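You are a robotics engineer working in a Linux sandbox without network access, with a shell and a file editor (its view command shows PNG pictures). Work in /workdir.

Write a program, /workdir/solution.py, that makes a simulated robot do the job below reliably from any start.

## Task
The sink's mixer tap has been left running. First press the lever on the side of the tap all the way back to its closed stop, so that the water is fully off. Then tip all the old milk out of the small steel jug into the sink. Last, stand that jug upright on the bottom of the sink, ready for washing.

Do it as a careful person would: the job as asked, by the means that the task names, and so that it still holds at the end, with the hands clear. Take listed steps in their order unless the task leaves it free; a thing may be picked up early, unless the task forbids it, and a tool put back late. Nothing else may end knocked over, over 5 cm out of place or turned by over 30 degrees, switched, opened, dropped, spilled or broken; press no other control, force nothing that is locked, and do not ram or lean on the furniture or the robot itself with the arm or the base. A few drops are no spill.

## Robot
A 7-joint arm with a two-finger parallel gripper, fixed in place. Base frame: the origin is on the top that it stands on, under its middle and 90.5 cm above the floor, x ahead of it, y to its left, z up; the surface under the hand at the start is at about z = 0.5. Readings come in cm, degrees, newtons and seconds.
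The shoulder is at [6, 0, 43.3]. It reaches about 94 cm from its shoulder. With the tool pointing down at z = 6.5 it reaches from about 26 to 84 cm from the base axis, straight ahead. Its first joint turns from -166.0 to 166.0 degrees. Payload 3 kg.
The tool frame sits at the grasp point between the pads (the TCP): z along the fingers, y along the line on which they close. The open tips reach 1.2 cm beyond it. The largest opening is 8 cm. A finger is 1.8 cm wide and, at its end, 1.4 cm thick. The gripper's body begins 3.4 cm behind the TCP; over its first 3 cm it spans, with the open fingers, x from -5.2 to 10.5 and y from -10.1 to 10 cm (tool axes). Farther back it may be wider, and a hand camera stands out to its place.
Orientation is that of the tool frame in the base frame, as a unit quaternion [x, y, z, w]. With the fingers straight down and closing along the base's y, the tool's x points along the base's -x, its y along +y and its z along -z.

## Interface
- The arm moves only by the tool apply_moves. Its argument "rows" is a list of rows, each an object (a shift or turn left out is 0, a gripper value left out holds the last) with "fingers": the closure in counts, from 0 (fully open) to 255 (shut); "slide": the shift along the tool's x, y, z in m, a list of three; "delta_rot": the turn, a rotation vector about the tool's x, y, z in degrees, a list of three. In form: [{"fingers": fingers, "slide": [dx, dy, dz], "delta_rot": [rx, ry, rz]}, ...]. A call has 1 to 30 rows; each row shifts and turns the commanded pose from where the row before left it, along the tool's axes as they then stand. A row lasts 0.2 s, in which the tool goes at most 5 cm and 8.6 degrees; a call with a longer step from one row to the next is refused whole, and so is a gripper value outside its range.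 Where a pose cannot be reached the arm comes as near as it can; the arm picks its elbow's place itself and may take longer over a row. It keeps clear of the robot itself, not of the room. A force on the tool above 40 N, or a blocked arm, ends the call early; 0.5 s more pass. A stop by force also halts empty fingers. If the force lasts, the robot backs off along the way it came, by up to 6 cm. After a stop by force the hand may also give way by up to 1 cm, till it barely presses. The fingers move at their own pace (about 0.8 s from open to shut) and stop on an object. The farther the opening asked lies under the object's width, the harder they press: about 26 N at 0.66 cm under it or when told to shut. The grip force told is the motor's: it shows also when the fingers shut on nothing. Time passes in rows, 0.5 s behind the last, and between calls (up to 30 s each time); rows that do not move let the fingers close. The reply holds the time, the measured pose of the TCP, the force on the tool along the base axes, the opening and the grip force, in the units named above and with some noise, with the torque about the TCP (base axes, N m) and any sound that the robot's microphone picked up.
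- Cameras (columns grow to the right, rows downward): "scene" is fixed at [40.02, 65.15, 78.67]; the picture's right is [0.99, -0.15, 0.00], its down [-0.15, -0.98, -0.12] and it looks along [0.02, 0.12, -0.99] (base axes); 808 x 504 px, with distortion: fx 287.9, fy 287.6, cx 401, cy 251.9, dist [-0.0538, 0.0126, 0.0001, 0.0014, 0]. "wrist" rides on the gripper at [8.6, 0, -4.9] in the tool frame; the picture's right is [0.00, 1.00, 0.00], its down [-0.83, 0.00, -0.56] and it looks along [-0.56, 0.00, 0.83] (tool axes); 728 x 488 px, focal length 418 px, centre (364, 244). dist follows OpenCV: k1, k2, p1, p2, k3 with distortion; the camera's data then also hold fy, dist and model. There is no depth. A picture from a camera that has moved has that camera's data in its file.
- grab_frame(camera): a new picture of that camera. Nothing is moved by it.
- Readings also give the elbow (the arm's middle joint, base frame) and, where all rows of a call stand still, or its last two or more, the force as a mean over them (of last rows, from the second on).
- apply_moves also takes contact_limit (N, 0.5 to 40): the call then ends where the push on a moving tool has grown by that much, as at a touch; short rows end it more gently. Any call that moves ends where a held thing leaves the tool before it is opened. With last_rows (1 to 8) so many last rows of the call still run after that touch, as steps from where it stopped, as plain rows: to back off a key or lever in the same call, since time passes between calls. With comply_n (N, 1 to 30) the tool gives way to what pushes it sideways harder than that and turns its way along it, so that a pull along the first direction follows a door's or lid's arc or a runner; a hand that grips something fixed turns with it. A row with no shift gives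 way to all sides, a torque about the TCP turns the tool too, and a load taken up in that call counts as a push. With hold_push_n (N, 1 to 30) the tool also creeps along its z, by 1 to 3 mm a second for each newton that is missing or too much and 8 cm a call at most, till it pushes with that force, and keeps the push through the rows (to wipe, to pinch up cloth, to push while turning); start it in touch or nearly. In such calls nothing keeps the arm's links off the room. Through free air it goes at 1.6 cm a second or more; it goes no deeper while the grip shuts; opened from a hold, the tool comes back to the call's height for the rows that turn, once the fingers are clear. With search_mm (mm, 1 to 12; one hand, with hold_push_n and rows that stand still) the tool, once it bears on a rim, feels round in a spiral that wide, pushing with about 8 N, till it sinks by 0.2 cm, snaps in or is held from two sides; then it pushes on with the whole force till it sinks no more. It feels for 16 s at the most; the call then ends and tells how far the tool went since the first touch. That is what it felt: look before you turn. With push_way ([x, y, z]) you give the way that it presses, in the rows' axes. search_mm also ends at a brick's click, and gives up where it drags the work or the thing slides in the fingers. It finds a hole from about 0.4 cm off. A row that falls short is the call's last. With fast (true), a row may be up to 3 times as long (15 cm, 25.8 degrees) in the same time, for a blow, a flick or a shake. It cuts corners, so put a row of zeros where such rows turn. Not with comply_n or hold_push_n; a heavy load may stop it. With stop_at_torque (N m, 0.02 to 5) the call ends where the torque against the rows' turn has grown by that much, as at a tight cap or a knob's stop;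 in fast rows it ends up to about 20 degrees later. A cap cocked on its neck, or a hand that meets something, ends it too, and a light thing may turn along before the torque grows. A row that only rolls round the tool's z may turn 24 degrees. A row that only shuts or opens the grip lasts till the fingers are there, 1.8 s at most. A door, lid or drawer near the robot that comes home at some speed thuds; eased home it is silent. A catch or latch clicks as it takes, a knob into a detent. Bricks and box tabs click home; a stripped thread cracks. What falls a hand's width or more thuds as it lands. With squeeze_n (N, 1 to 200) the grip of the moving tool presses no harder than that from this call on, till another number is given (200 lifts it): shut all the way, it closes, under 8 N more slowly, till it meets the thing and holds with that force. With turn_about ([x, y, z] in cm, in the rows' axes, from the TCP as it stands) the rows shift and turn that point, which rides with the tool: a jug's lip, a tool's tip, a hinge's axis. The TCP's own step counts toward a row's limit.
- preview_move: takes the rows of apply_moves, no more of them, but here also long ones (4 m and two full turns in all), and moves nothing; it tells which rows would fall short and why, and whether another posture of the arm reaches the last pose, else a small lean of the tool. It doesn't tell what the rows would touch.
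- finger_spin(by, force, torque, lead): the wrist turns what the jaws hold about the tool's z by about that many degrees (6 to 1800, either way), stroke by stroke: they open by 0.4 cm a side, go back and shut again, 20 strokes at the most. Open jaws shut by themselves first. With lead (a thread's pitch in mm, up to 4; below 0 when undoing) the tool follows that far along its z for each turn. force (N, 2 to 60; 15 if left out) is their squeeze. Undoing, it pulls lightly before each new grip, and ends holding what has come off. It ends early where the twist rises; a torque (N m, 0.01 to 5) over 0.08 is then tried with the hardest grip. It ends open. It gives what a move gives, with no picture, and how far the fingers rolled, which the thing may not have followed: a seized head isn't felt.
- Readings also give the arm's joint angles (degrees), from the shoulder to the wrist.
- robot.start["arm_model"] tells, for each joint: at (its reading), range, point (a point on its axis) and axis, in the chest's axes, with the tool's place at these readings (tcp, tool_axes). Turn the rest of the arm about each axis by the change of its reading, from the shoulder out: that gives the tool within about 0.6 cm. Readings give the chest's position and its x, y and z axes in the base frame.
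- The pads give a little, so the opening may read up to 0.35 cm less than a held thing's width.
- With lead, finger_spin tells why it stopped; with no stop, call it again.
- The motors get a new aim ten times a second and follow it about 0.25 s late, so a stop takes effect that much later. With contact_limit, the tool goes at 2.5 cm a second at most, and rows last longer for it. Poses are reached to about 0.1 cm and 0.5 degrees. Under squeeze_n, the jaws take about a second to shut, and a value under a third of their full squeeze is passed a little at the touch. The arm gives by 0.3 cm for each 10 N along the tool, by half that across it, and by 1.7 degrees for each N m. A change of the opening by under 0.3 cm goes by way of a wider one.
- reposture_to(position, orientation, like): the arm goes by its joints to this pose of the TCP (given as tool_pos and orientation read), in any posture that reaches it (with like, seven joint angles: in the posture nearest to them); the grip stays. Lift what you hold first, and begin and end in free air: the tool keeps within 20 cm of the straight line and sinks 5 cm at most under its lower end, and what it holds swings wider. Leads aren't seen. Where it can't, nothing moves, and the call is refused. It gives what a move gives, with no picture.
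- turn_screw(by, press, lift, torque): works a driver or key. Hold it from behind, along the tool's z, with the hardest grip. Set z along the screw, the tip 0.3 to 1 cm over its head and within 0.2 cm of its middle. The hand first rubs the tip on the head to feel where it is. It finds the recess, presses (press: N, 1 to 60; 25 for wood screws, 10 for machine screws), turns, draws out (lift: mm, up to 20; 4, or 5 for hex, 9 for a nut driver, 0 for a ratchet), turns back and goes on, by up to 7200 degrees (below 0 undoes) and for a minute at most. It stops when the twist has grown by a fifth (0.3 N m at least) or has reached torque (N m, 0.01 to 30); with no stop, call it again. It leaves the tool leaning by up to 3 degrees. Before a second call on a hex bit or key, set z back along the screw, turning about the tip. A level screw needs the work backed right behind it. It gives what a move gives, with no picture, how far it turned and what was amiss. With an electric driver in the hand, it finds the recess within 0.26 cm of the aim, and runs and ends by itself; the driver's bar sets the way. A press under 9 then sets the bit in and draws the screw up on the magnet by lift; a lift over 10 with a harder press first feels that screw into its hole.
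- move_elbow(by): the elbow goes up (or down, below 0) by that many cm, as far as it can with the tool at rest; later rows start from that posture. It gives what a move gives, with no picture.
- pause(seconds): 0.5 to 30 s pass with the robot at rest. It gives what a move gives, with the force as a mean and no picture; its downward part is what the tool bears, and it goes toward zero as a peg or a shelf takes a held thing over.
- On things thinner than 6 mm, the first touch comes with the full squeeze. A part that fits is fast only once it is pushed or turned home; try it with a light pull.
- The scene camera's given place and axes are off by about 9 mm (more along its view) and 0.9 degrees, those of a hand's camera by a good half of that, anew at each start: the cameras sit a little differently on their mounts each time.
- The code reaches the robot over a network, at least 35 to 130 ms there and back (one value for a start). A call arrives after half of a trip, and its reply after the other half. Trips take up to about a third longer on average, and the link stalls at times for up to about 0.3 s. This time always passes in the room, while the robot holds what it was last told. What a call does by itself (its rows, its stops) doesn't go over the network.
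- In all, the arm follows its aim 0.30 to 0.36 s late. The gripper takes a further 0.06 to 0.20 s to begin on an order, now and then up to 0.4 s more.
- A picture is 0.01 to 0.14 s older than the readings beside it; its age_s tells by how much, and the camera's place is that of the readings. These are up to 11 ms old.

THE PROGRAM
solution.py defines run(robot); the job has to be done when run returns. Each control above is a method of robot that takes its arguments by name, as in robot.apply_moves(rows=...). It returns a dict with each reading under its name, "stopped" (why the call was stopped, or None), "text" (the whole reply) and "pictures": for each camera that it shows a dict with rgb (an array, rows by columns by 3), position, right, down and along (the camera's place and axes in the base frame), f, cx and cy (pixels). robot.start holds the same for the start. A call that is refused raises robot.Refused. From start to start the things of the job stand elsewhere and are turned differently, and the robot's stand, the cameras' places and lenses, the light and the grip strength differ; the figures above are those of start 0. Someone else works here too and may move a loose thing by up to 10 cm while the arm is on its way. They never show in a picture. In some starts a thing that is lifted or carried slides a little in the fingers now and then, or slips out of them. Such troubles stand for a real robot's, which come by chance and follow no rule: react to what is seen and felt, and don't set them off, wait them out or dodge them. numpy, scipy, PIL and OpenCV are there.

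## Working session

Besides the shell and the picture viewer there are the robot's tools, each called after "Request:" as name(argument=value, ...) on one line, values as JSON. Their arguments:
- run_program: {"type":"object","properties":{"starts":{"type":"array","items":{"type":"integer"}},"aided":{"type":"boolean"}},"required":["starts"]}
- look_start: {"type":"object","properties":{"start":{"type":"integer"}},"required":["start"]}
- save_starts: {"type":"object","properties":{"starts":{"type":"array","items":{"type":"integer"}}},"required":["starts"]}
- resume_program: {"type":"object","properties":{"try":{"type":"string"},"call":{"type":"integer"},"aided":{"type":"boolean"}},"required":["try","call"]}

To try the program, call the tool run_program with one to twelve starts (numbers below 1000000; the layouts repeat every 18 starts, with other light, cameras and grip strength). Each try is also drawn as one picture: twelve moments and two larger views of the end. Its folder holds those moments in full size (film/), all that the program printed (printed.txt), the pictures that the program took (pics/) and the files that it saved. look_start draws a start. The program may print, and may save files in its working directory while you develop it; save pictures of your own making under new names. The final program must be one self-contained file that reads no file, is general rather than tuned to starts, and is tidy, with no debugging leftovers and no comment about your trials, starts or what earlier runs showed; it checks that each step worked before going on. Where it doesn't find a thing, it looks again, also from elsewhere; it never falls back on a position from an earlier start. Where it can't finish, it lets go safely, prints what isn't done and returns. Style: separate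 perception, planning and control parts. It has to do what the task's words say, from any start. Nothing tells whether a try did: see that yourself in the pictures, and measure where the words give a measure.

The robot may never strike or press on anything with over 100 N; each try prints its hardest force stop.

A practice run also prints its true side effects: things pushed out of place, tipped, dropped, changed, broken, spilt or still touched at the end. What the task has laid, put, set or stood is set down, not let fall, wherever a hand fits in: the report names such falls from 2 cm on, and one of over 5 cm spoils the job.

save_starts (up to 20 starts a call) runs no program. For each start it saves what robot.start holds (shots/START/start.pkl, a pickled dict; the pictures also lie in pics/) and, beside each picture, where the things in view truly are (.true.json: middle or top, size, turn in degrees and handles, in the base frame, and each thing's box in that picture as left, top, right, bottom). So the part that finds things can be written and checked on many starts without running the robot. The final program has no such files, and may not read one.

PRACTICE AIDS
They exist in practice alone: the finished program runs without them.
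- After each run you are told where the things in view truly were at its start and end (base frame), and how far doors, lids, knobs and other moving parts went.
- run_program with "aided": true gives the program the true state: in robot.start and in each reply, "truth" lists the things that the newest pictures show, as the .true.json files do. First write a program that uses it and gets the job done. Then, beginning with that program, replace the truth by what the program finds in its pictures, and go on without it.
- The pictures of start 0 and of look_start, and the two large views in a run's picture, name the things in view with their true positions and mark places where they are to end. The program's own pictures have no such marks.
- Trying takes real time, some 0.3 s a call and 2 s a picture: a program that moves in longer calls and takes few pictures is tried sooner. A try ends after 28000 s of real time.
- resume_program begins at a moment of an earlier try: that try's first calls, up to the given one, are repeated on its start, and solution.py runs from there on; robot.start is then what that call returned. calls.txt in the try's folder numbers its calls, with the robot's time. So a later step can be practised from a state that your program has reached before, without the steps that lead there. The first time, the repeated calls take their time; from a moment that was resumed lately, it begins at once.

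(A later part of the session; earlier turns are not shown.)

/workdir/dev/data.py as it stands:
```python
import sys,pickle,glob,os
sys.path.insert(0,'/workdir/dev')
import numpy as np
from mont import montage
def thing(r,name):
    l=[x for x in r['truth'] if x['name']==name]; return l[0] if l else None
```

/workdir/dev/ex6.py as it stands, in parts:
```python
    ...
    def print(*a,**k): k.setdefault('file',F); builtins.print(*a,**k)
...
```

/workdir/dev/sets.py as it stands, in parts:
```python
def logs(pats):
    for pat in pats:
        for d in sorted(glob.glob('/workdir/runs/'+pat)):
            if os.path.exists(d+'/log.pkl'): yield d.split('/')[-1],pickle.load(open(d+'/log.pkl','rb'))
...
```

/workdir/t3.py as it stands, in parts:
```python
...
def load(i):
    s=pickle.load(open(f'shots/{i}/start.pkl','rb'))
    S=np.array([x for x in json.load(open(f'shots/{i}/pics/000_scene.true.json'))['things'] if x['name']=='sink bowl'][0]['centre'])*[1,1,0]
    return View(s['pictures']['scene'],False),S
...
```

```bash
cd /workdir; cat src/10_head.py src/20_shapes.py src/50_plan.py
```

```text
"""Shut the tap, tip the milk out of the jug and stand the jug in the sink.

Lengths are in cm, angles in degrees and forces in N. The parts are: geometry
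and shapes, perception, planning, control, and the job itself.
"""
from dataclasses import dataclass, replace
from itertools import combinations, product

import cv2
import numpy as np
from scipy.optimize import least_squares, minimize
from scipy.sparse.csgraph import dijkstra
from scipy.spatial.transform import Rotation


class Trouble(Exception):
    """A step did not work."""


# =============================================================================
# Geometry and shapes
# =============================================================================

UP = np.array([0.0, 0.0, 1.0])


def turn(axis, degrees):
    """Rotation matrix about the x, y or z axis; a stack of them for an array of angles."""
    way = np.eye(3)["xyz".index(axis)]
    return Rotation.from_rotvec(np.multiply.outer(np.radians(degrees), way)).as_matrix()


def wrap(degrees):
    return (degrees + 180.0) % 360.0 - 180.0


def length(vectors):
    return np.linalg.norm(vectors, axis=-1)


def unit(vectors):
    return vectors / np.maximum(length(vectors), 1e-9)[..., None]


def bearing(vector):
    return np.degrees(np.arctan2(vector[..., 1], vector[..., 0]))


def transposed(matrices):
    return np.swapaxes(matrices, -1, -2)


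def times(matrices, vectors):
    return (matrices @ np.asarray(vectors, float)[..., None])[..., 0]


@dataclass(frozen=True)
class Pose:
    """The position p and the axes R (as columns) of a frame, or of a stack of frames."""
    p: np.ndarray
    R: np.ndarray

    @staticmethod
    def stack(poses):
        return Pose(np.array([pose.p for pose in poses]), np.array([pose.R for pose in poses]))

    def __getitem__(self, index):
        return Pose(self.p[index], self.R[index])

    def __matmul__(self, other):
        return Pose(self.p + times(self.R, other.p), self.R @ other.R)

    def inverse(self):
        return Pose(-times(transposed(self.R), self.p), transposed(self.R))

    def shifted(self, by):
        return Pose(self.p + by, self.R)

    def backed(self, by):
        """The pose drawn back along its own z."""
        return self.shifted(-by * self.R[..., 2])

    def swing_to(self, other):
        """The rotation vector, in this frame, that turns it like the other."""
        return Rotation.from_matrix(transposed(self.R) @ other.R).as_rotvec(degrees=True)

    def toward(self, other, share):
        swing = Rotation.from_rotvec(share * self.swing_to(other), degrees=True)
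        return Pose(self.p + share * (other.p - self.p), self.R @ swing.as_matrix())

    def place(self, points):
        return np.asarray(points, float) @ self.R.T + self.p

    def local(self, points):
        return (np.asarray(points, float) - self.p) @ self.R

    @property
    def yaw(self):
        return bearing(self.R[..., 0])

    @property
    def tilt(self):
        return np.degrees(np.arccos(np.clip(self.R[..., 2, 2], -1, 1)))


ORIGIN = Pose(np.zeros(3), np.eye(3))


def displacement(shift, swing):
    return Pose(np.array(shift, float), Rotation.from_rotvec(swing, degrees=True).as_matrix())


def upright(position, yaw=0.0):
    return Pose(np.array(position, float), turn("z", yaw))


def hand_axes(heading, lean, roll=0.0):
    """Tool axes with the fingers leaning from straight down toward the heading; unrolled, the camera trails."""
    return turn("z", heading) @ turn("y", -lean) @ np.diag([-1.0, 1.0, -1.0]) @ turn("z", roll)


def resample(corners, spacing):
    """Evenly spaced points on a polyline, and its direction at each."""
    corners = np.asarray(corners, float)
    run = np.r_[0, np.cumsum(length(np.diff(corners, axis=0)))]
    marks = np.linspace(0, run[-1], int(np.ceil(run[-1] / spacing)) + 1)
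    points = np.column_stack([np.interp(marks, run, column) for column in corners.T])
    steps = np.diff(points, axis=0)
    return points[:-1] + steps / 2, unit(steps)


def outline(polylines, spacing):
    points, ways = zip(*(resample(line, spacing) for line in polylines))
    return np.concatenate(points), np.concatenate(ways)


def arc(centre, radius, first=0.0, last=360.0):
    angles = np.radians(np.linspace(first, last, 37))
    return np.asarray(centre, float) + np.column_stack([radius * np.cos(angles), radius * np.sin(angles), 0 * angles])


def rounded_rectangle(front, back, half_width, radius):
    x, y = (back - radius, front + radius), half_width - radius
    centres = [(x[0], y, 0), (x[1], y, 0), (x[1], -y, 0), (x[0], -y, 0)]
    line = np.concatenate([arc(centre, radius, 90 * k, 90 * k + 90) for k, centre in enumerate(centres)])
    return np.vstack([line, line[:1]])


class Sink:
    """The sink unit. Origin: the middle of the bowl at the counter's height; x points to the wall."""
    COUNTER_HEIGHT, DEPTH = 0.55, 17.05
    FRONT, WALL, COUNTER_END, FLANGE_HALF_WIDTH = -31.7, 30.4, -51.0, 27.08
    BOWL_CORNER = 5.0
    DRAIN, DRAIN_RADIUS = np.array([4.3, 0.0, -DEPTH]), 4.3
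    OUTLET = np.array([4.3, 0.0, 20.5])
    SPOUT = np.array([[23.3, 0, 0], [23.3, 0, 26], [20.5, 0, 32.8], [13.8, 0, 35.6],
                      [7.1, 0, 32.8], [4.3, 0, 26], OUTLET])
    EDGES = outline([rounded_rectangle(-22.7, 28.45, FLANGE_HALF_WIDTH, 2.0),
                     rounded_rectangle(-18.75, 18.3, 23.05, BOWL_CORNER)], 0.7)

    @classmethod
    def edges(cls, eye):
        return cls.EDGES

    @classmethod
    def inside_bowl(cls, points):
        """How far points are within the bowl's slightly sloping walls."""
        half = np.array([18.4, 22.9]) + 1.1 * np.clip(points[..., 2:] / cls.DEPTH, -1, 0)
        beyond = np.abs(points[..., :2] - [-0.2, 0]) - half + cls.BOWL_CORNER
        return cls.BOWL_CORNER - length(np.maximum(beyond, 0)) - np.minimum(beyond.max(-1), 0)


class Lever:
    """The tap's lever: a rod that stands upright when shut and leans toward the room when open."""
    PIVOT = np.array([23.3, -6.5, 5.25])
    LENGTH, RADIUS, FULLY_OPEN = 10.3, 0.5, 40.0

    @classmethod
    def pose(cls, angle):
        """Its frame in the sink's: z runs along the rod and x is the way that it shuts."""
        return Pose(cls.PIVOT, turn("y", -angle))


class Jug:
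    """The frothing jug. Origin: the middle of its foot; x points to the spout."""
    HEIGHT, FOOT_RADIUS, RIM_RADIUS = 8.8, 3.45, 2.76
    HANDLE_WIDTH, BODY_WIDTH, WEIGHT = 1.18, 6.04, 1.05
    LIP = np.array([3.42, 0.0, HEIGHT])
    PROFILE = np.array([0.2, 2.0, 3.5, 5.5, 7.5, HEIGHT]), np.array([3.42, 3.32, 3.2, 2.98, 2.73, RIM_RADIUS])
    HANDLE = np.array([[-2.9, 0, 7.4], [-3.5, 0, 7.75], [-4.2, 0, 7.85], [-5.0, 0, 7.68], [-5.75, 0, 7.2],
                       [-6.25, 0, 6.5], [-6.45, 0, 5.6], [-6.25, 0, 4.7], [-5.7, 0, 3.85], [-4.9, 0, 3.15],
                       [-4.1, 0, 2.7], [-3.4, 0, 2.5]])
    RIM = outline([np.vstack([LIP, [3.15, 0.56, HEIGHT], [2.77, 1.01, HEIGHT], arc(HEIGHT * UP, RIM_RADIUS, 30, 330),
                              [2.77, -1.01, HEIGHT], [3.15, -0.56, HEIGHT], LIP])], 0.3)
    STRAP = outline([HANDLE + [0, HANDLE_WIDTH / 2, 0], HANDLE - [0, HANDLE_WIDTH / 2, 0]], 0.3)
    FOOT = outline([arc(0.1 * UP, FOOT_RADIUS - 0.05)], 0.6)

    @classmethod
    def hides(cls, points, eye):
        """Whether the jug's body stands between the eye and each point."""
        spots = points + np.linspace(0.5, 12, 16)[:, None, None] * unit(eye - points)
        within = length(spots[..., :2]) < np.interp(spots[..., 2], *cls.PROFILE) - 0.05
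        return (within & (spots[..., 2] > 0) & (spots[..., 2] < cls.HEIGHT)).any(0)

    @classmethod
    def edges(cls, eye):
        """The edges as seen from there: rim, handle, foot and the body's flanks. Hidden ones have no direction."""
        points, ways = map(np.concatenate, zip(cls.STRAP, cls.FOOT))
        parts = [cls.RIM, (points, ways * ~cls.hides(points, eye)[:, None])]
        apex = 38.0 - eye[2]
        reach = cls.FOOT_RADIUS * apex / 38.0 / max(length(eye[:2]), 1e-6)
        if abs(reach) < 0.9:
            heights = np.arange(0.4, cls.HEIGHT, 0.5)
            for angle in np.radians(bearing(eye)) + np.arccos(reach) * np.array([-1, 1]):
                line = np.outer(np.interp(heights, *cls.PROFILE), [np.cos(angle), np.sin(angle), 0]) + np.outer(heights, UP)
                parts.append(((line[1:] + line[:-1]) / 2, unit(np.diff(line, axis=0))))
        return map(np.concatenate, zip(*parts))


class Hand:
    """The gripper, in the tool frame."""
    OPEN, AJAR, SHUT = 0, 170, 255
    CAMERA = Pose(np.array([8.6, 0, -4.97]), turn("y", -34.2) @ turn("z", 90))
    FINGER_BALLS = np.array([[0, y, z, 1.5] for y in (-4.6, 0, 4.6) for z in (0, -2)])
    BODY_BALLS = np.array([[0, y, z, 2.7] for y in (-7.8, -4, 0, 4, 7.8) for z in (-5.8, -8)] + [
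        [-3.8, 0, -6, 2.4], [5.5, 0, -7, 2.0], [9.2, 0, -5.9, 2.6], [0, 8, -11, 2.5], [0, -6, -12.3, 3.0],
        [0, 0, -13, 4.9], [0, 0, -17, 5.2], [0, 0, -21.5, 5.5]])

    @staticmethod
    def finger_corners(side, opening):
        """The corners of a block that holds one finger."""
        sections = (1.5, 1.1, 1.7), (-3.4, 1.5, 3.2)
        return np.array([[x, side * (opening / 2 + y), z] for z, half, thick in sections
                         for x in (-half, half) for y in (-0.25, thick)])




# =============================================================================
# Planning
# =============================================================================

class Kinematics:
    """The arm's geometry. Postures come as stacks of seven joint angles."""
    SPAN = 30.0
    SEEDS = np.array([[swivel, 35, -1.4 * swivel, 105, twist, 50, roll] for swivel in (-40, 0, 40)
                      for twist in (-90, 0, 90) for roll in (-170, -90, -10, 70)], float)

    def __init__(self, start):
        model = start["arm_model"]
        chest = Pose(np.array(start["chest position"], float), np.array(start["chest axes"], float).T)
        self.rest = np.array(model["at"], float)
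        self.low, self.high = np.array(model["range"], float).T
        self.points, self.axes = chest.place(model["point"]), unit(model["axis"] @ chest.R.T)
        self.cross = np.array([np.cross(np.eye(3), axis) for axis in self.axes])
        tool_axes = Rotation.from_matrix(chest.R @ np.transpose(model["tool_axes"]))
        self.tool = Pose(chest.place(model["tcp"]), tool_axes.as_matrix())

    def forward(self, postures):
        """The tool's poses, and a point and the axis of every joint."""
        angles = np.radians(postures - self.rest)[..., None, None]
        turns = np.eye(3) + np.sin(angles) * self.cross + (1 - np.cos(angles)) * (self.cross @ self.cross)
        R, shift = np.tile(np.eye(3), (len(postures), 1, 1)), np.zeros((len(postures), 3))
        points, axes = [], []
        for joint, (point, axis) in enumerate(zip(self.points, self.axes)):
            points.append(R @ point + shift)
            axes.append(R @ axis)
            R = R @ turns[:, joint]
            shift = points[-1] - R @ point
        return Pose(shift, R) @ self.tool, np.stack(points, 1), np.stack(axes, 1)

    def solve(self, goals, postures, rounds):
        """The postures that small joint steps lead to from the given ones, and how far each misses its goal."""
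        for done in range(rounds + 1):
            tool, points, axes = self.forward(postures)
            swing = times(tool.R, np.radians(tool.swing_to(goals)))
            error = np.concatenate([(goals.p - tool.p) / self.SPAN, swing], 1)
            if done == rounds:
                return postures, length(error) * self.SPAN
            effect = np.concatenate([np.cross(axes, tool.p[:, None] - points) / self.SPAN, axes], 2)
            damped = transposed(effect) @ effect + 1e-3 * np.eye(6)
            step = np.degrees(effect @ np.linalg.solve(damped, error[..., None]))[..., 0]
            step *= 15 / np.maximum(np.abs(step).max(1, keepdims=True), 15)
            postures = np.clip(postures + step, self.low, self.high)

    def postures_for(self, goals):
        """Differing postures that reach the goals, and the index of the goal that each belongs to."""
        owners = np.repeat(np.arange(len(goals.p)), len(self.SEEDS))
        seeds = np.tile(self.SEEDS, (len(goals.p), 1))
        seeds[:, 0] += bearing(goals.p[owners] - self.points[0])
        postures, miss = self.solve(goals[owners], seeds, 40)
        postures, owners = postures[miss < 0.05], owners[miss < 0.05]
        kinds = np.column_stack([owners, np.round(postures[:, [0, 4, 6]] / [20, 50, 90])])
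        first = np.unique(kinds, axis=0, return_index=True)[1]
        return postures[first], owners[first]

    def slack(self, postures):
        """The angle by which the nearest joint is off its limit."""
        return np.minimum(postures - self.low, self.high - postures).min(1)

    @staticmethod
    def hand_clearance(tools, room, fingers=False):
        """The gap between the room and the hand."""
        balls = np.vstack([Hand.BODY_BALLS, Hand.FINGER_BALLS]) if fingers else Hand.BODY_BALLS
        return (room.distance(tools.p[:, None] + balls[:, :3] @ transposed(tools.R)) - balls[:, 3]).min(1)

    def clearance(self, postures, room, fingers):
        """The gap between the room and the arm from the elbow on."""
        tools, points, axes = self.forward(postures)
        elbow, wrist, forearm, side = points[:, 3], points[:, 4], axes[:, 4], axes[:, 5]
        centres, radii = zip((elbow, 8.5), (wrist - 31 * forearm, 6.5), (wrist - 22 * forearm, 6.2), (wrist, 5.5),
                             (wrist - 14 * forearm + 5 * side, 4.5), (wrist - 7 * forearm + 7 * side, 4.0),
                             (wrist + 6 * side, 5.0), ((wrist + tools.backed(20.7).p) / 2, 5.2))
        links = (room.distance(np.stack(centres, 1)) - radii).min(1)
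        return np.minimum(links, self.hand_clearance(tools, room, fingers))


@dataclass(frozen=True)
class Room:
    """What the arm has to keep clear of. A wary room keeps the whole counter free for the jug."""
    sink: Pose
    lever: float = Lever.FULLY_OPEN
    running: bool = True
    jug: Pose = None
    wary: bool = False

    FAR = 300.0
    BLOCKS = [  # lowest corner, highest corner, and the radius by which the block is thickened
        ([Sink.WALL, -FAR, -FAR], [FAR, FAR, FAR], 0),  # wall
        ([5, -FAR, 64], [FAR, FAR, FAR], 0),  # shelf
        ([18, -33, 52], [FAR, -33, FAR], 3),  # its bracket
        ([28, -FAR, 0], [FAR, Sink.COUNTER_END, 9], 0),  # upstand of the next worktop
        ([-20, -FAR, 0], [FAR, -60, 3], 2),  # its crockery
        ([18.5, -FAR, 0], [18.5, -60.5, 28], 4),  # its row of bottles
        ([-22, -FAR, 0], [FAR, -78, 50], 0),  # its machines
    ]
    JUG_BLOCK = ([Sink.FRONT, -60, 0], [Sink.WALL, -26, Jug.HEIGHT], 0)
    ROBOT_BLOCKS = [([-40, -24, 0], [17, 24, 11], 0), ([0, 0, 0], [6, 0, 43], 9)]

    def rods(self):
        """The tap, its stream and the jug, as ends and radii of rods in the sink's frame."""
        rods = [(a, b, 1.7) for a, b in zip(Sink.SPOUT[:-1], Sink.SPOUT[1:])]
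        rods += [(Lever.PIVOT + [0, 1.5, 0], Lever.PIVOT * [1, 0, 1], 2.0),
                 (Lever.PIVOT, Lever.pose(self.lever).place(Lever.LENGTH * UP), Lever.RADIUS)]
        if self.running:
            rods.append((Sink.OUTLET, Sink.DRAIN, 1.5))
        if self.jug is not None:
            a, b, c = self.sink.local(self.jug.place([[0, 0, 2], [0, 0, 6], [-3.5, 0, 5.5]]))
            rods += [(a, b, 4.3), (b, c, 3.2)]
        return rods

    def distance(self, points):
        """The distance from each point to the nearest obstacle."""
        def to_block(spots, low, high, radius):
            beyond = np.maximum(low - spots, spots - high)
            return length(np.maximum(beyond, 0)) + np.minimum(beyond.max(-1), 0) - radius

        spots = self.sink.local(points)
        height, inside = spots[..., 2], Sink.inside_bowl(spots)
        gaps = [np.where(height > 0, np.hypot(np.maximum(inside, 0), height), np.minimum(inside, height + Sink.DEPTH))]
        gaps += [to_block(spots, *block) for block in self.BLOCKS + self.wary * [self.JUG_BLOCK]]
        gaps += [to_block(points, *block) for block in self.ROBOT_BLOCKS]
        for a, b, radius in self.rods():
            share = np.clip((spots - a) @ (b - a) / ((b - a) @ (b - a)), 0, 1)
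            gaps.append(length(spots - a - share[..., None] * (b - a)) - radius)
        return np.min(gaps, 0)


class Search:
    """Options for a move, followed side by side as the arm would follow them. Those that fail drop out."""
    LEAST_CLEARANCE, LEAST_SLACK, STRIDE, SWING = 1.0, 3.0, 5.0, 15.0

    def __init__(self, kinematics, purpose, postures, options):
        self.kinematics, self.purpose = kinematics, purpose
        self.first, self.postures, self.options = postures, postures, options
        self.clearance, self.slack, self.haste = (np.full(len(postures), value) for value in (8.0, 25.0, 0.0))
        self.keep(slice(None))

    def keep(self, chosen):
        for name in ("first", "postures", "options", "clearance", "slack", "haste"):
            setattr(self, name, getattr(self, name)[chosen])
        if not len(self.postures):
            raise Trouble(f"there is no clear way to {self.purpose}")

    def thin_out(self, count):
        """Go on with no more than so many ways, those with the most room."""
        self.keep(np.argsort(self.cost())[:count])

    def branch(self, count):
        """Let every option go on in so many ways."""
        ways = np.tile(np.arange(count), len(self.options))
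        self.keep(np.repeat(np.arange(len(self.options)), count))
        self.options = self.options * count + ways

    def inspect(self, room, fingers=False):
        self.clearance = np.minimum(self.clearance, self.kinematics.clearance(self.postures, room, fingers))
        self.slack = np.minimum(self.slack, self.kinematics.slack(self.postures))
        self.keep((self.clearance > self.LEAST_CLEARANCE) & (self.slack > self.LEAST_SLACK))

    def follow(self, room, *stations):
        """Go straight from station to station; each holds one pose for every option."""
        for goals in stations:
            tool, ends = self.kinematics.forward(self.postures)[0], goals[self.options]
            size = max(length(ends.p - tool.p).max() / self.STRIDE, length(tool.swing_to(ends)).max() / self.SWING)
            for left in range(int(size) + 1, 0, -1):
                before, tool = self.postures, self.kinematics.forward(self.postures)[0]
                aim = tool.toward(goals[self.options], 1 / left)
                self.postures, miss = self.kinematics.solve(aim, before, 3)
                effort = length(aim.p - tool.p) + length(tool.swing_to(aim)) / 2 + 1
                self.haste = np.maximum(self.haste, np.abs(self.postures - before).max(1) / effort)
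                self.keep(miss < 0.15)
                self.inspect(room)

    def cost(self):
        """Low for ways with room to spare and easy joints."""
        return 12 / self.clearance + 40 / self.slack + 0.5 * self.haste

    def best(self, further_cost):
        return np.argmin(self.cost() + further_cost)


@dataclass(frozen=True)
class Pickup:
    """How to take the jug: the posture to reach in from, the tool's pose on the jug, and what comes after."""
    posture: np.ndarray
    hold: Pose
    sequel: tuple


class Planner:
    LIFT, REACH_IN, FULL_TILT = 2.5, 9.0, 120.0
    HANDLE_HOLDS = [(Pose(np.array([-out, 0, up]), hand_axes(0, lean, roll)), cost) for out, up, lean, roll, cost in [
        (4.25, 7.15, 0, 0, 1.0), (4.3, 7.15, 15, 0, 0.4), (4.5, 7.1, 30, 0, 0.0), (4.9, 6.9, 42, 0, 0.2),
        (4.4, 7.15, 22, 180, 1.5), (4.6, 7.0, 35, 180, 1.0)]]
    BODY_HOLDS = [(Pose((Jug.HEIGHT - 1.9) * UP, hand_axes(heading, lean, roll)), abs(heading) / 45 + abs(lean) / 20)
                  for heading, lean, roll in product(range(-45, 46, 15), (-20, 0, 20), (0, 180))]

    def __init__(self, start):
        self.kinematics = Kinematics(start)
        self.random = np.random.default_rng(0)

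    def search(self, purpose, goals, posture=None):
        """A search that begins at the goals in any posture, or else in the given posture once for each goal."""
        if posture is None:
            return Search(self.kinematics, purpose, *self.kinematics.postures_for(goals))
        count = len(goals.p)
        return Search(self.kinematics, purpose, np.tile(posture, (count, 1)), np.arange(count))

    def transit(self, room, start, goal):
        """Postures that lead through free air from start to goal, near enough to go from one to the next."""
        def way(a, b):
            return length((b - a) * [1, 1, 1, 1, 0.5, 0.5, 0.3])

        def shortfall(postures):
            """How much of the wanted gap is missing; less is wanted close to a tight start or goal."""
            wanted = np.minimum(5.0, (end_gaps - 0.3 + 0.1 * way(postures[:, None], ends)).min(1))
            return np.maximum(wanted - kinematics.clearance(postures, room, True), 0)

        kinematics, ends = self.kinematics, np.array([start, goal])
        end_gaps = kinematics.clearance(ends, room, True)
        for count, allowed in ((0, 0.1), (30, 0.8), (90, 2.0)):
            shares = np.clip(self.random.uniform(-0.3, 1.3, (8 * count, 1)), 0, 1)
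            stray = self.random.normal(size=(8 * count, 7)) * self.random.uniform(4, 30, (8 * count, 1))
            nodes = np.clip(start + shares * (goal - start) + stray, kinematics.low + 12, kinematics.high - 12)
            nodes = np.vstack([ends, nodes[kinematics.clearance(nodes, room, True) > 6][:count] if count else nodes])
            a, b = np.triu_indices(len(nodes), 1)
            missing = np.max([shortfall(postures) for postures in np.linspace(nodes[a], nodes[b], 26)[1:-1]], 0)
            costs = np.zeros((len(nodes), len(nodes)))
            costs[a, b] = np.where(missing < allowed, (way(nodes[a], nodes[b]) + 10) * (1 + missing), 0)
            total, onward = dijkstra(costs, directed=False, indices=1, return_predecessors=True)
            if np.isfinite(total[0]):
                route = [0]
                while route[-1] != 1:
                    route.append(onward[route[-1]])
                return self.split(nodes[route])
        raise Trouble("there is no clear way through the air")

    @staticmethod
    def split(corners):
        steps = []
        for a, b in zip(corners[:-1], corners[1:]):
            count = int(np.abs((b - a) / [35, 25, 35, 30, 60, 45, 90]).max()) + 1
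            steps += list(np.linspace(a, b, count + 1)[1:])
        return steps

    def view(self, room, posture, position, heading, lean):
        """A posture near the given one that holds the wrist camera at this position in the sink's frame."""
        camera = room.sink @ Pose(np.array(position, float), hand_axes(heading, lean) @ Hand.CAMERA.R)
        search = self.search("a place to look from", Pose.stack([camera @ Hand.CAMERA.inverse()]))
        search.inspect(room, fingers=True)
        return search.postures[search.best(np.abs(search.postures - posture).sum(1) / 150)]

    def lever_push(self, room):
        """The posture to reach in from, the tool's pose there, and its poses along the lever's arc to past the stop."""
        options = np.array(list(product((40, 55, 70, 85), (45, 60, 75), range(-180, 180, 30))))
        axes = room.sink.R @ np.array([hand_axes(*option) for option in options])
        angles = np.arange(Lever.FULLY_OPEN + 8, -9, -8)
        behind = [Lever.pose(angle).place([-1.7, 0, 8.3]) for angle in angles]
        pushes = [Pose(np.tile(room.sink.place(point), (len(axes), 1)), axes) for point in behind]
        ready = pushes[0].backed(self.REACH_IN)
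        search = self.search("the lever", pushes[-1])
        for angle, poses in zip(angles[::-1], pushes[::-1]):
            search.follow(replace(room, lever=min(angle, Lever.FULLY_OPEN)), poses)
        search.follow(room, ready)
        search.inspect(room, fingers=True)
        best = search.best(-options[search.options, 0] / 60)
        option = search.options[best]
        return search.postures[best], ready[option], [poses[option] for poses in pushes]

    def carrying(self, room, place, swing):
        """The jug's poses when lifted and carried upright to above a place while it turns by swing."""
        jug = room.jug
        start = np.r_[jug.p[:2], room.sink.p[2] + self.LIFT]
        end = np.r_[place[:2], start[2]]
        return [upright(start + share * (end - start), jug.yaw + share * swing) for share in np.linspace(0, 1, 4)]

    def pouring(self, room, swing, spot):
        """The jug's poses while it is carried to the bowl, and while it is tipped to pour past the spot."""
        facing = turn("z", room.jug.yaw + swing)
        low = room.sink.place(spot) - 2.0 * facing[:, 0]
        high = np.r_[low[:2], room.sink.p[2] + self.LIFT + Jug.HEIGHT]
        axes = facing @ turn("y", np.linspace(0, self.FULL_TILT, 4)[1:])
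        tipped = [Pose(lip - R @ Jug.LIP, R) for lip, R in zip((high, low, low), axes)]
        return self.carrying(room, high - facing @ Jug.LIP, swing), tipped

    def pickup(self, purpose, room, holds, sequels, routes, costs):
        """The best way to take one of the holds on the jug and move it along one of the routes."""
        hands = Pose.stack([hold for hold, _ in holds])
        search = self.search(purpose, (room.jug @ hands).backed(self.REACH_IN))
        search.inspect(room, fingers=True)
        search.follow(replace(room, jug=None), room.jug @ hands)
        search.thin_out(50)
        search.branch(len(routes))
        hold_of, route_of = np.divmod(np.arange(len(holds) * len(routes)), len(routes))
        search.follow(replace(room, jug=None), *[Pose.stack(jugs)[route_of] @ hands[hold_of] for jugs in zip(*routes)])
        best = search.best(np.add.outer([cost for _, cost in holds], costs).ravel()[search.options])
        option = search.options[best]
        return Pickup(search.first[best], hands[hold_of[option]], sequels[route_of[option]])

    def pickup_to_pour(self, room):
        spots = [(x, y, z) for x, y in ((-9, -13), (-2, -14), (5, -14), (-10, -5)) for z in (3, 9)]
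        sequels = list(product(range(-210, 211, 30), spots))
        routes = [sum(self.pouring(room, *sequel), []) for sequel in sequels]
        costs = [abs(swing) / 150 + spot[2] / 8 for swing, spot in sequels]
        return self.pickup("pour by the handle", room, self.HANDLE_HOLDS, sequels, routes, costs)

    def pickup_to_shift(self, room):
        """How to take the jug by its body and stand it on the counter with its handle free."""
        places = [room.sink.place([x, -36, 0]) for x in (-2, 4)]
        sequels = [(place, wrap(room.sink.yaw + facing - room.jug.yaw)) for place in places for facing in (-40, -10, 180, 210)]
        routes = [self.carrying(room, *sequel) for sequel in sequels]
        costs = [abs(swing) / 150 for _, swing in sequels]
        return self.pickup("shift the jug", room, self.BODY_HOLDS, sequels, routes, costs)

    def set_down(self, room, posture, jug, hold):
        """A place for the held jug on the bowl's bottom, and the jug's pose above it."""
        spots = np.array([[x, y, -Sink.DEPTH] for x, y in product(range(-10, 11, 2), range(-14, 7, 2))])
        spots = spots[length(spots - Sink.DRAIN) > Sink.DRAIN_RADIUS + Jug.FOOT_RADIUS + 1]
        swings, spots = map(np.array, zip(*product(range(-160, 161, 20), spots)))
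        places = upright(room.sink.place(spots), jug.yaw + swings)
        above = Pose(places.p * [1, 1, 0] + jug.p[2] * UP, places.R)
        search = self.search("stand the jug in the sink", places, posture)
        search.keep(self.kinematics.hand_clearance(places @ hold, room) > Search.LEAST_CLEARANCE)
        search.follow(room, above @ hold, places @ hold, *self.withdrawal(places @ hold))
        cost = np.abs(swings) / 120 + length(above.p - jug.p) / 25 + 8 / Sink.inside_bowl(spots)
        option = search.options[search.best(cost[search.options])]
        return places[option], above[option]

    def escape(self, room, posture):
        """A pose a little up or back from the present one with more room round the hand."""
        tool = self.kinematics.forward(posture[None])[0][0]
        shifts = [(back, up) for back, up in product((0, 3, 6), (0, 3, 6)) if back + up >= 6]
        poses = Pose.stack([tool.backed(back).shifted(up * UP) for back, up in shifts])
        postures, miss = self.kinematics.solve(poses, np.tile(posture, (len(shifts), 1)), 8)
        return poses[np.argmax(np.minimum(self.kinematics.clearance(postures, room, True), 12) - 10 * miss)]

    @staticmethod
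    def withdrawal(tool):
        """The way of the opened hand off the jug and up out of the bowl."""
        clear = tool.backed(4)
        return clear, clear.shifted(12 * UP)
```

```bash
cd /workdir; cat src/30_view.py src/40_see.py; cat dev/trace.py dev/load.py dev/sets.py dev/sum.sh build.sh
```

```text
# =============================================================================
# Perception
# =============================================================================

SINK_SUPPORT, JUG_SUPPORT, HELD_SUPPORT = 0.5, 0.24, 0.17
STANDING_STEPS, HELD_STEPS = [0.25, 0.25, 0, 0, 0, 4.0], [0.1, 0.05, 0.1, 1.5, 1.5, 2.0]


class Picture:
    """A camera's picture, with the means to compare it with shapes in the room."""

    def __init__(self, data, opening=None, mount=ORIGIN):
        """With the gripper's opening, it is the wrist camera's picture, and the fingers hide a part of it."""
        self.gray = np.log(cv2.cvtColor(np.asarray(data["rgb"]), cv2.COLOR_RGB2GRAY).astype(np.float32) + 8)
        axes = Rotation.from_matrix(np.column_stack([data["right"], data["down"], data["along"]]))
        self.told = Pose(np.array(data["position"], float), axes.as_matrix())
        self.camera = self.told @ mount
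        self.focal = np.array([data["f"], data.get("fy", data["f"])])
        self.centre = np.array([data["cx"], data["cy"]])
        self.lens = data.get("dist")
        self.free = np.zeros(self.gray.shape, np.uint8)
        self.free[3:-3, 3:-3] = 1
        if opening is not None:
            for side in (-1, 1):
                self.ignore(self.told.place(Hand.CAMERA.local(Hand.finger_corners(side, opening))))
        self.grain = line_directions(self.gray)

    def ignore(self, corners):
        """Leave out the part of the picture that lies between these points."""
        cv2.fillConvexPoly(self.free, cv2.convexHull(self.project(corners).astype(np.int32)), 0)

    def project(self, points):
        seen = self.camera.local(points)
        flat = seen[..., :2] / np.maximum(seen[..., 2:], 1e-2)
        if self.lens is not None:
            k1, k2, p1, p2, k3 = self.lens
            x, y = flat[..., 0], flat[..., 1]
            r = np.minimum(x * x + y * y, 9)
            flat = np.stack([x * k + 2 * p1 * x * y + p2 * (r + 2 * x * x),
                             y * k + p1 * (r + 2 * y * y) + 2 * p2 * x * y], -1)
        return flat * self.focal + self.centre

    def sample(self, image, pixels):
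        """The image's values at these pixels, and whether the view there is free."""
        spots = np.clip(pixels, -9, 9999).astype(np.float32).reshape(-1, pixels.shape[-2], 2)
        values = cv2.remap(image, spots, None, cv2.INTER_LINEAR, borderMode=cv2.BORDER_REPLICATE)
        free = cv2.remap(self.free, spots, None, cv2.INTER_NEAREST) > 0
        return values.reshape(pixels.shape[:-1] + image.shape[2:]), free.reshape(pixels.shape[:-1])

    def plan(self, grid):
        """The picture laid out on a grid of points in the room."""
        return self.sample(self.gray, self.project(grid))

    def edge_support(self, points, ways):
        """How well the picture bears out an edge through each point (-1 to 1), and whether it is in view."""
        pixels = self.project(points)
        step = self.project(points + 0.05 * ways) - pixels
        x, y = np.moveaxis(step / np.maximum(length(step), 1e-9)[..., None], -1, 0)
        grain, free = self.sample(self.grain, pixels)
        return (grain[..., 0] * (y * y - x * x) - grain[..., 1] * 2 * x * y) * free, free


def line_directions(image, faint=0.012):
    """Cosine and sine of twice the direction across the edge at each pixel, fading out on faint edges."""
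    smooth = cv2.GaussianBlur(image, (0, 0), 0.7)
    gx, gy = (cv2.Scharr(smooth, cv2.CV_32F, *order, scale=1 / 32) for order in ((1, 0), (0, 1)))
    xx, yy, xy = (cv2.GaussianBlur(term, (0, 0), 1.0) for term in (gx * gx, gy * gy, gx * gy))
    strength = np.sqrt(xx + yy) + 1e-6
    return np.dstack([xx - yy, 2 * xy]) / (strength * (strength + 2 * faint))[..., None]


def plane_grid(frame, x_range, y_range, z, cell):
    """Points of a level grid in a frame; x runs along the columns and y along the rows."""
    x, y = np.meshgrid(np.arange(*x_range, cell), np.arange(*y_range, cell))
    return frame.place(np.dstack([x, y, np.full_like(x, z)]))


def flat_votes(pictures, edges, frame, x_range, y_range, cell, yaws, count):
    """The best fits of a level outline within a range of a frame, as poses, the best first."""
    points, ways = edges
    size = int(length(points[:, :2]).max() / cell) + 4
    grid = plane_grid(frame, np.add(x_range, [-size * cell, size * cell]), np.add(y_range, [-size * cell, size * cell]),
                      points[0, 2], cell)
    plans = [picture.plan(grid) for picture in pictures]
    seen = sum(free.astype(np.float32) for _, free in plans)
    grain = sum(line_directions(plan) * free[..., None] for plan, free in plans) / np.sqrt(np.maximum(seen, 1))[..., None]
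    found = []
    for yaw in yaws:
        spots, along = np.rint(points @ turn("z", yaw).T / cell).astype(int) + size, ways @ turn("z", yaw).T
        pattern = np.zeros((2 * size + 1, 2 * size + 1, 2), np.float32)
        np.add.at(pattern, (spots[:, 1], spots[:, 0]),
                  np.column_stack([along[:, 1] ** 2 - along[:, 0] ** 2, -2 * along[:, 0] * along[:, 1]]))
        votes = cv2.matchTemplate(grain.astype(np.float32), pattern, cv2.TM_CCORR)
        peaks = np.argwhere((votes >= cv2.dilate(votes, np.ones((9, 9), np.uint8))) & (votes > 0.3 * votes.max()))
        found += [(votes[row, column], yaw, row, column) for row, column in peaks]
    return [frame @ upright([x_range[0] + column * cell, y_range[0] + row * cell, 0], yaw)
            for _, yaw, row, column in sorted(found, reverse=True)[:count]]


def support(pictures, shape, pose):
    """The mean support in the pictures for the edges of a shape in this pose; less where few are in view."""
    total, count = 0.0, 30
    for picture in pictures:
        points, ways = shape.edges(pose.local(picture.camera.p))
        values, free = picture.edge_support(pose.place(points), ways @ pose.R.T)
        total, count = total + values.sum(), count + free.sum()
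    return total / count


def fit(pictures, shape, pose, steps, pivot=ORIGIN):
    """The pose nearby with the most support, and that support.

    steps: first steps along the pivot's x, y, z and about them; a step of 0 holds that freedom.
    """
    def varied(amounts):
        return pose @ pivot @ displacement(*np.split(amounts @ moves, 2)) @ pivot.inverse()

    moves = np.diag(steps)[np.nonzero(steps)]
    corners = np.vstack([np.zeros(len(moves)), np.eye(len(moves))]) - 1 / (len(moves) + 1)
    best = minimize(lambda amounts: -support(pictures, shape, varied(amounts)), corners[0], method="Nelder-Mead",
                    options={"initial_simplex": corners, "xatol": 0.05, "fatol": 0.002})
    return varied(best.x), -best.fun


def best_fit(pictures, shape, guesses, steps):
    return max((fit(pictures, shape, guess, steps) for guess in guesses), key=lambda found: found[1], default=(None, 0))


def spot_sink(picture):
    """The sink's rough pose, from anywhere within the arm's reach, or None."""
    counter = upright(Sink.COUNTER_HEIGHT * UP)
    guesses = flat_votes([picture], Sink.EDGES, counter, (-20, 90), (-90, 90), 0.4, range(-30, 31, 2), count=4)
    pose, score = best_fit([picture], Sink, guesses, [0.4, 0.4, 1.0, 0, 0, 1.0])
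    return upright([*pose.p[:2], Sink.COUNTER_HEIGHT], pose.yaw) if score > SINK_SUPPORT else None


def pin_down_sink(pictures, rough):
    """The sink's exact pose from the wrist camera's pictures, or None."""
    guesses = flat_votes(pictures, Sink.EDGES, rough, (-5, 5), (-5, 5), 0.25, range(-2, 3), count=2)
    pose, score = best_fit(pictures, Sink, guesses, [0.2, 0.2, 0, 0, 0, 0.4])
    return pose if score > SINK_SUPPORT else None


def stream_brightness(picture, sink):
    """By how much the line from the tap's outlet to the drain is brighter than what lies beside it."""
    line = sink.place(np.linspace(Sink.OUTLET - 2 * UP, Sink.DRAIN + 4 * UP, 60))
    aside = unit(np.cross(picture.camera.p - line[0], UP))
    shades, free = picture.plan(line[:, None] + np.linspace(-1.2, 1.2, 49)[:, None] * aside)
    ridge = shades[:, 14:35].max(1) - np.maximum(shades[:, :10].max(1), shades[:, -10:].max(1))
    return np.median(ridge[free.all(1)])


def spot_jug(pictures, frame, x_range, y_range):
    """The best pose of an upright jug on a level within a range of a frame, and its support."""
    rims = flat_votes(pictures, Jug.RIM, frame, x_range, y_range, 0.12, range(0, 360, 10), count=60)
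    guesses = sorted(rims, key=lambda pose: -support(pictures, Jug, pose))[:5]
    return best_fit(pictures, Jug, guesses, STANDING_STEPS)


def recognise_jug(picture, expected):
    """The exact pose of a jug that still stands where it is expected, or None."""
    seen, score = fit([picture], Jug, expected, STANDING_STEPS)
    rival = spot_jug([picture], upright(expected.p), (-12, 12), (-12, 12))[1]
    return seen if score > max(JUG_SUPPORT, rival - 0.05) and length(seen.p - expected.p) < 1.5 else None


def jug_on_counter(pictures, sink):
    jug, score = spot_jug(pictures, sink, (-28, 28), (-58, -25))
    return jug if score > JUG_SUPPORT else None


def jug_in_bowl(pictures, sink):
    for picture in pictures:
        picture.ignore(sink.place(arc(Sink.DRAIN, Sink.DRAIN_RADIUS + 0.3)))
    jug, score = spot_jug(pictures, sink.shifted(-Sink.DEPTH * UP), (-16, 16), (-20, 20))
    return jug if score > JUG_SUPPORT else None


def spot_held_jug(picture, tool, hold):
    """The pose of a jug that may have turned or sunk in the fingers since they had this hold, or None."""
    def merit(found):
        return found[1] - 0.003 * length(jug.swing_to(found[0]))

    jug, pivot = tool @ hold.inverse(), upright(hold.p)
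    slides = [(swing, 0) for swing in product(range(-12, 13, 3), range(-20, 21, 2), (-6, 0, 6))]
    slides += product(product((-3, 0, 3), range(-6, 7, 3), [0]), np.arange(0.25, 2.1, 0.25))
    guesses = [(jug @ pivot @ displacement([0, 0, 0], swing) @ pivot.inverse()).shifted(-sunk * UP) for swing, sunk in slides]
    guesses.sort(key=lambda pose: -support([picture], Jug, pose))
    seen, score = max((fit([picture], Jug, guess, HELD_STEPS, pivot) for guess in [jug, *guesses[:8]]), key=merit)
    return seen if score > HELD_SUPPORT else None


def speckle_matches(pictures, grid, reach):
    """Pairs of pixels that show the same bit of the counter's speckle: (picture, picture, pixel, pixel)."""
    half, plans = 20, []
    for picture in pictures:
        plan, free = picture.plan(grid)
        speckle = np.clip(cv2.GaussianBlur(plan, (0, 0), 0.8) - cv2.GaussianBlur(plan, (0, 0), 3), -0.03, 0.03)
        plans.append((speckle, cv2.erode(free.astype(np.uint8), np.ones((2 * half, 2 * half), np.uint8))))
    wide = half + reach
    cells = product(range(wide, grid.shape[0] - wide, 30), range(wide, grid.shape[1] - wide, 30))
    axes = np.array([grid[1, 0] - grid[0, 0], grid[0, 1] - grid[0, 0]])
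    for (i, j), (a, b) in product(cells, combinations(range(len(pictures)), 2)):
        if not (plans[a][1][i, j] and plans[b][1][i, j]):
            continue
        likeness = cv2.matchTemplate(plans[b][0][i - wide:i + wide, j - wide:j + wide],
                                     plans[a][0][i - half:i + half, j - half:j + half], cv2.TM_CCOEFF_NORMED)
        u, v = np.unravel_index(likeness.argmax(), likeness.shape)
        if likeness[u, v] < 0.35 or min(u, v) == 0 or max(u, v) == 2 * reach:
            continue
        before, after = likeness[[u - 1, u], [v, v - 1]], likeness[[u + 1, u], [v, v + 1]]
        sharpness = 2 * likeness[u, v] - before - after
        if sharpness.min() > 0.04:
            shift = (np.array([u, v]) - reach + (after - before) / (2 * sharpness)) @ axes
            yield a, b, pictures[a].project(grid[i, j]), pictures[b].project(grid[i, j] + shift)


def calibrate(pictures, sink):
    """The wrist camera's true seat, with which its pictures of the counter agree (or None), and the counter's height."""
    def mount(values):
        return displacement(values[:3], values[3:6])

    def on_counter(values, which, pixels):
        cameras = (told @ mount(values))[which]
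        rays = times(cameras.R, np.column_stack([(pixels - pictures[0].centre) / pictures[0].focal, np.ones(len(pixels))]))
        return cameras.p + rays * (values[6] - cameras.p[:, 2:]) / rays[:, 2:]

    def misfit(values):
        gaps = on_counter(values, first, first_pixels) - on_counter(values, second, second_pixels)
        return np.r_[gaps[:, :2].ravel() / 0.03, (values - prior) / spread]

    told = Pose.stack([picture.told for picture in pictures])
    prior, spread = np.r_[np.zeros(6), Sink.COUNTER_HEIGHT], np.r_[np.full(6, 0.6), 0.1]
    values = prior
    for reach in (25, 6, 3):
        for picture in pictures:
            picture.camera = picture.told @ mount(values)
        level = upright([*sink.p[:2], values[6]], sink.yaw)
        grid = plane_grid(level, (Sink.FRONT, Sink.WALL), (Sink.COUNTER_END - 1, 1 - Sink.FLANGE_HALF_WIDTH), 0, 0.1)
        matches = list(speckle_matches(pictures, grid, reach))
        if len(matches) < 30:
            return None, Sink.COUNTER_HEIGHT
        first, second, first_pixels, second_pixels = map(np.array, zip(*matches))
        for scale in (10, 3, 1):
            values = least_squares(misfit, values, loss="cauchy", f_scale=scale).x
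    for picture in pictures:
        picture.camera = picture.told @ mount(values)
    return mount(values) if np.median(np.abs(misfit(values))) < 2 else None, values[6]




# ---- dev tracing (not in the final file)
import pickle, functools, builtins, time, traceback
np.set_printoptions(precision=2, suppress=True, linewidth=200)
LOG=[]; F=open('trace.txt','w'); CUR={'job':None,'stack':[],'truth':{}}
def tr(*a):
    job=CUR['job']; builtins.print('%6.1f'%(job.arm.reading['clock'] if job else 0),'  '*len(CUR['stack']),*a,file=F,flush=True)
def ps(p):
    if p is None: return 'None'
    job=CUR['job']; S=job.room.sink if job and job.room else ORIGIN
    return '%s y%.0f t%.0f'%(S.local(p.p),p.yaw,p.tilt)
def truejug():
    j=CUR['truth'].get('small frothing jug')
    return '' if not j else ' TRUE c%s y%.0f t%s'%(np.array(j['centre']),wrap(j['yaw']+180),j['tilt'])
class Proxy:
    def __init__(self,robot): self._r=robot; self.start=robot.start; self.Refused=robot.Refused; self.n=0
    def __getattr__(self,name):
        f=getattr(self._r,name)
        def call(**k):
            r=f(**k); self.n+=1
            if name=='grab_frame':
                d=dict(CUR['job'].arm.reading); d.update(r); d['tag']='%d %s'%(self.n,CUR['stack'][-1] if CUR['stack'] else ''); d['hold']=CUR['job'].hold and (CUR['job'].hold.p,CUR['job'].hold.R); d['mount']=(CUR['job'].mount.p,CUR['job'].mount.R); LOG.append(d)
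                CUR['truth']={x['name']:x for x in r.get('truth',[])}
            elif r.get('stopped'): tr('#%d STOP'%self.n,r['stopped'][:60],ps(Pose(np.array(r['tool_pos']),np.eye(3))),r['ft_force'],'w',r['grip_width'])
            return r
        return call
def traced(cls,name,show=None):
    f=getattr(cls,name)
    @functools.wraps(f)
    def g(self,*a,**k):
        if cls is Job: CUR['job']=self
        if show is None: tr('>',name,'#%d'%CUR['job'].arm.robot.n)
        CUR['stack'].append(name); t=time.process_time()
        try: r=f(self,*a,**k)
        except Trouble as e: CUR['stack'].pop(); tr('!!',name,e); raise
        CUR['stack'].pop()
        if show: tr(name,show(self,r),'%.1fs'%(time.process_time()-t))
        return r
    setattr(cls,name,g)
for n in 'survey find_jug take put_down put_back let_go shut_tap free_handle empty_jug stand_in_sink'.split(): traced(Job,n)
traced(Job,'weight',lambda s,r:'%.2f w%.2f grip %.0f'%(r,s.arm.opening,s.arm.reading['grasp_force']))
_best=Search.best
def best(self,c):
    i=_best(self,c)
    if 'look' not in self.purpose: tr('plan',self.purpose,len(self.postures),'clear %.1f slack %.0f haste %.1f'%(self.clearance[i],self.slack[i],self.haste[i]))
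    return i
Search.best=best
traced(Planner,'pickup',lambda s,r:'hold %s z%s x%s %s'%(r.hold.p,r.hold.R[:,2],r.hold.R[:,0],r.sequel))
traced(Planner,'lever_push',lambda s,r:'z%s x%s'%(r[1].R[:,2],r[1].R[:,0]))
traced(Planner,'set_down',lambda s,r:ps(r[0]))
def fn(name,show):
    f=globals()[name]
    def g(*a,**k):
        r=f(*a,**k); tr(name,show(r,*a)); return r
    globals()[name]=g
fn('spot_jug',lambda r,*a:'%s s%.2f'%(ps(r[0]),r[1])+(' c%s'%r[0].place([-1.45,0,4.4]) if r[0] else '')+truejug())
fn('spot_held_jug',lambda r,p,tool,hold:('%s s%.2f slid %s %s c%s'%(ps(r),support([p],Jug,r),(tool@hold.inverse()).swing_to(r).round(),((r.inverse()@tool).p-hold.p).round(1),r.place([-1.45,0,4.4])) if r else 'NONE')+truejug())
fn('recognise_jug',lambda r,p,e:r and '%s s%.2f'%(ps(r),support([p],Jug,r)))
fn('calibrate',lambda r,*a:(r[0] and r[0].p,round(r[1],2)))
fn('pin_down_sink',lambda r,*a:r and (r.p,round(r.yaw,2)))
fn('spot_sink',lambda r,*a:r and (r.p,round(r.yaw,2)))
fn('stream_brightness',lambda r,*a:'%.2f'%r)
_run=run
def run(robot):
    try: _run(Proxy(robot))
    except Exception: builtins.print(traceback.format_exc()[-900:])
    finally: pickle.dump(LOG,open('log.pkl','wb'))
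import glob,json,pickle,time,sys
for f in sorted(glob.glob('/workdir/src/*.py')): exec(open(f).read())
exec(open('/workdir/dev/data.py').read())
np.set_printoptions(precision=2, suppress=True, linewidth=200)
def true_jug(j):
    J=upright([*j['centre'][:2],j['foot_top_z'][0]+0.05],j['yaw']+180); return J.shifted(J.R[:,0]*1.45)
def true_sink(s): return upright([*s['centre'][:2],0.55])
def layout(s):
    T={}
    for f in glob.glob(f'/workdir/shots/{s}/pics/*.true.json'):
        t=json.load(open(f)); t=t['things'] if isinstance(t,dict) else t
        for x in t: T[x['name']]=x
    return pickle.load(open(f'/workdir/shots/{s}/start.pkl','rb')),true_sink(T['sink bowl']),true_jug(T['small frothing jug'])
def logs(pats):
    for pat in pats:
        for d in sorted(glob.glob('/workdir/runs/'+pat)):
            if os.path.exists(d+'/log.pkl'): yield d.split('/')[-1],pickle.load(open(d+'/log.pkl','rb'))
def pic(r): return Picture(r['pictures']['wrist'],r['grip_width'],Pose(*r['mount']))
def tool_of(r): return Pose(np.array(r['tool_pos']),Rotation.from_quat(r['orientation']).as_matrix())
def overlay(r,p,poses,crop=None):
    im=r['pictures']['wrist']['rgb'][:,:,::-1].copy(); im=(255*(im/255.)**0.7).astype(np.uint8)
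    for f,col in zip(poses,[(0,0,255),(0,255,0)]):
        pts,w=Jug.edges(f.local(p.camera.p))
        for u in p.project(f.place(pts[length(w)>0])).clip(-9,999): cv2.circle(im,tuple(np.rint(u).astype(int).tolist()),0 if crop else 1,col,-1)
    if crop:
        c=p.project(poses[0].place([0,0,5])).astype(int); im=cv2.getRectSubPix(im,(crop,crop),tuple(map(float,c)))
    return im
#!/bin/bash
# one line per run: slides, low scores, troubles
for d in /workdir/runs/$1_start*; do t=$d/trace.txt
echo "${d##*start}: $(grep -o 'slid \[[^]]*\] \[[^]]*\]' $t | python3 -c "
import sys,re
for l in sys.stdin:
    v=[float(x) for x in re.findall(r'-?[\d.]+',l)]; print('%d/%.1f'%(max(v[:3],key=abs),max(v[3:],key=abs)),end=' ')") | w $(grep -o 'weight [-0-9.]*' $t | cut -d' ' -f2 | tr '\n' ' ')| end $(grep spot_jug $t | tail -1 | grep -o 'y-\?[0-9]* t0 s[0-9.]*\|y-\?[0-9]* t[0-9]*$' | tr '\n' ' ') $(grep -c NONE $t)"; done
#!/bin/bash
# usage: build.sh [extra dev files appended]
cd /workdir && cat src/*.py "$@" > solution.py && python3 -c "import ast;ast.parse(open('solution.py').read())" && wc -l solution.py
```

```bash
cd /workdir; ls runs/017_start34; cat runs/017_start34/printed.txt; cat runs/017_start34/calls.txt | tail -15; cat > tmp/a.py <<'E'
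import os
exec(open('/workdir/dev/load.py').read()); exec(open('/workdir/dev/sets.py').read())
for name,L in logs(['017_start34']):
    for r in L: print(r['tag'], r['tool_pos'], r['joint angles'], r['elbow'])
E
OMP_NUM_THREADS=1 python3 tmp/a.py; ls runs/017_start34/film
```

```text
calls.txt
film
film.png
log.pkl
pics
printed.txt
solution.py
trace.txt
Trouble: the robot refused a move: it found no way there; nothing moved.
Trouble: the robot refused a move: it found no way there; nothing moved.
Not done: shut the tap, tip out the milk, stand the jug in the sink.
35 48.0 s grab_frame
36 51.3 s pause
37 51.4 s grab_frame
38 53.2 s reposture_to
39 55.0 s reposture_to
40 56.9 s reposture_to
41 58.5 s reposture_to
42 59.6 s pause
43 59.7 s grab_frame
44 62.0 s reposture_to
45 63.7 s pause
46 65.2 s pause
47 66.2 s apply_moves
48 70.7 s apply_moves
49 71.6 s apply_moves
3 survey [44.15, 34.45, 34.05] [41.8, 1.0, 0.3, 131.8, 0.0, 47.3, 42.1] [12.37, 6.04, 74.63]
5 survey [44.15, 34.45, 34.05] [41.8, 1.0, 0.3, 131.8, 0.0, 47.3, 42.1] [12.37, 6.04, 74.63]
9 survey [37.1, 24.35, 20.59] [81.7, 3.7, -42.1, 157.0, 7.3, 20.5, 102.2] [12.7, 7.49, 74.48]
13 survey [31.87, 24.38, 22.52] [102.3, -14.2, -67.0, 163.9, -76.6, 23.8, 106.1] [14.29, -2.81, 74.63]
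18 survey [34.5, 24.41, 17.64] [94.8, 32.8, -59.3, 137.1, 48.0, 70.3, -3.5] [11.4, 21.53, 67.62]
23 survey [39.14, 26.44, 32.3] [144.1, 50.1, -103.9, 147.7, 56.4, 58.7, -1.2] [-7.62, 19.83, 65.1]
35 survey [18.42, 29.57, 46.04] [30.0, -37.8, 13.3, 150.8, 42.9, 88.1, 17.8] [-6.43, -4.95, 73.4]
37 survey [18.41, 29.57, 46.04] [30.0, -37.8, 13.3, 150.8, 42.9, 88.1, 17.8] [-6.43, -4.95, 73.4]
43 survey [37.12, 24.36, 20.55] [120.9, 17.1, -74.9, 154.7, 40.0, 26.3, 78.9] [7.1, 13.61, 73.07]
00_0s.png
01_3s.png
02_16s.png
03_22s.png
04_29s.png
05_35s.png
06_47s.png
07_48s.png
08_53s.png
09_59s.png
10_71s.png
11_72s.png
```

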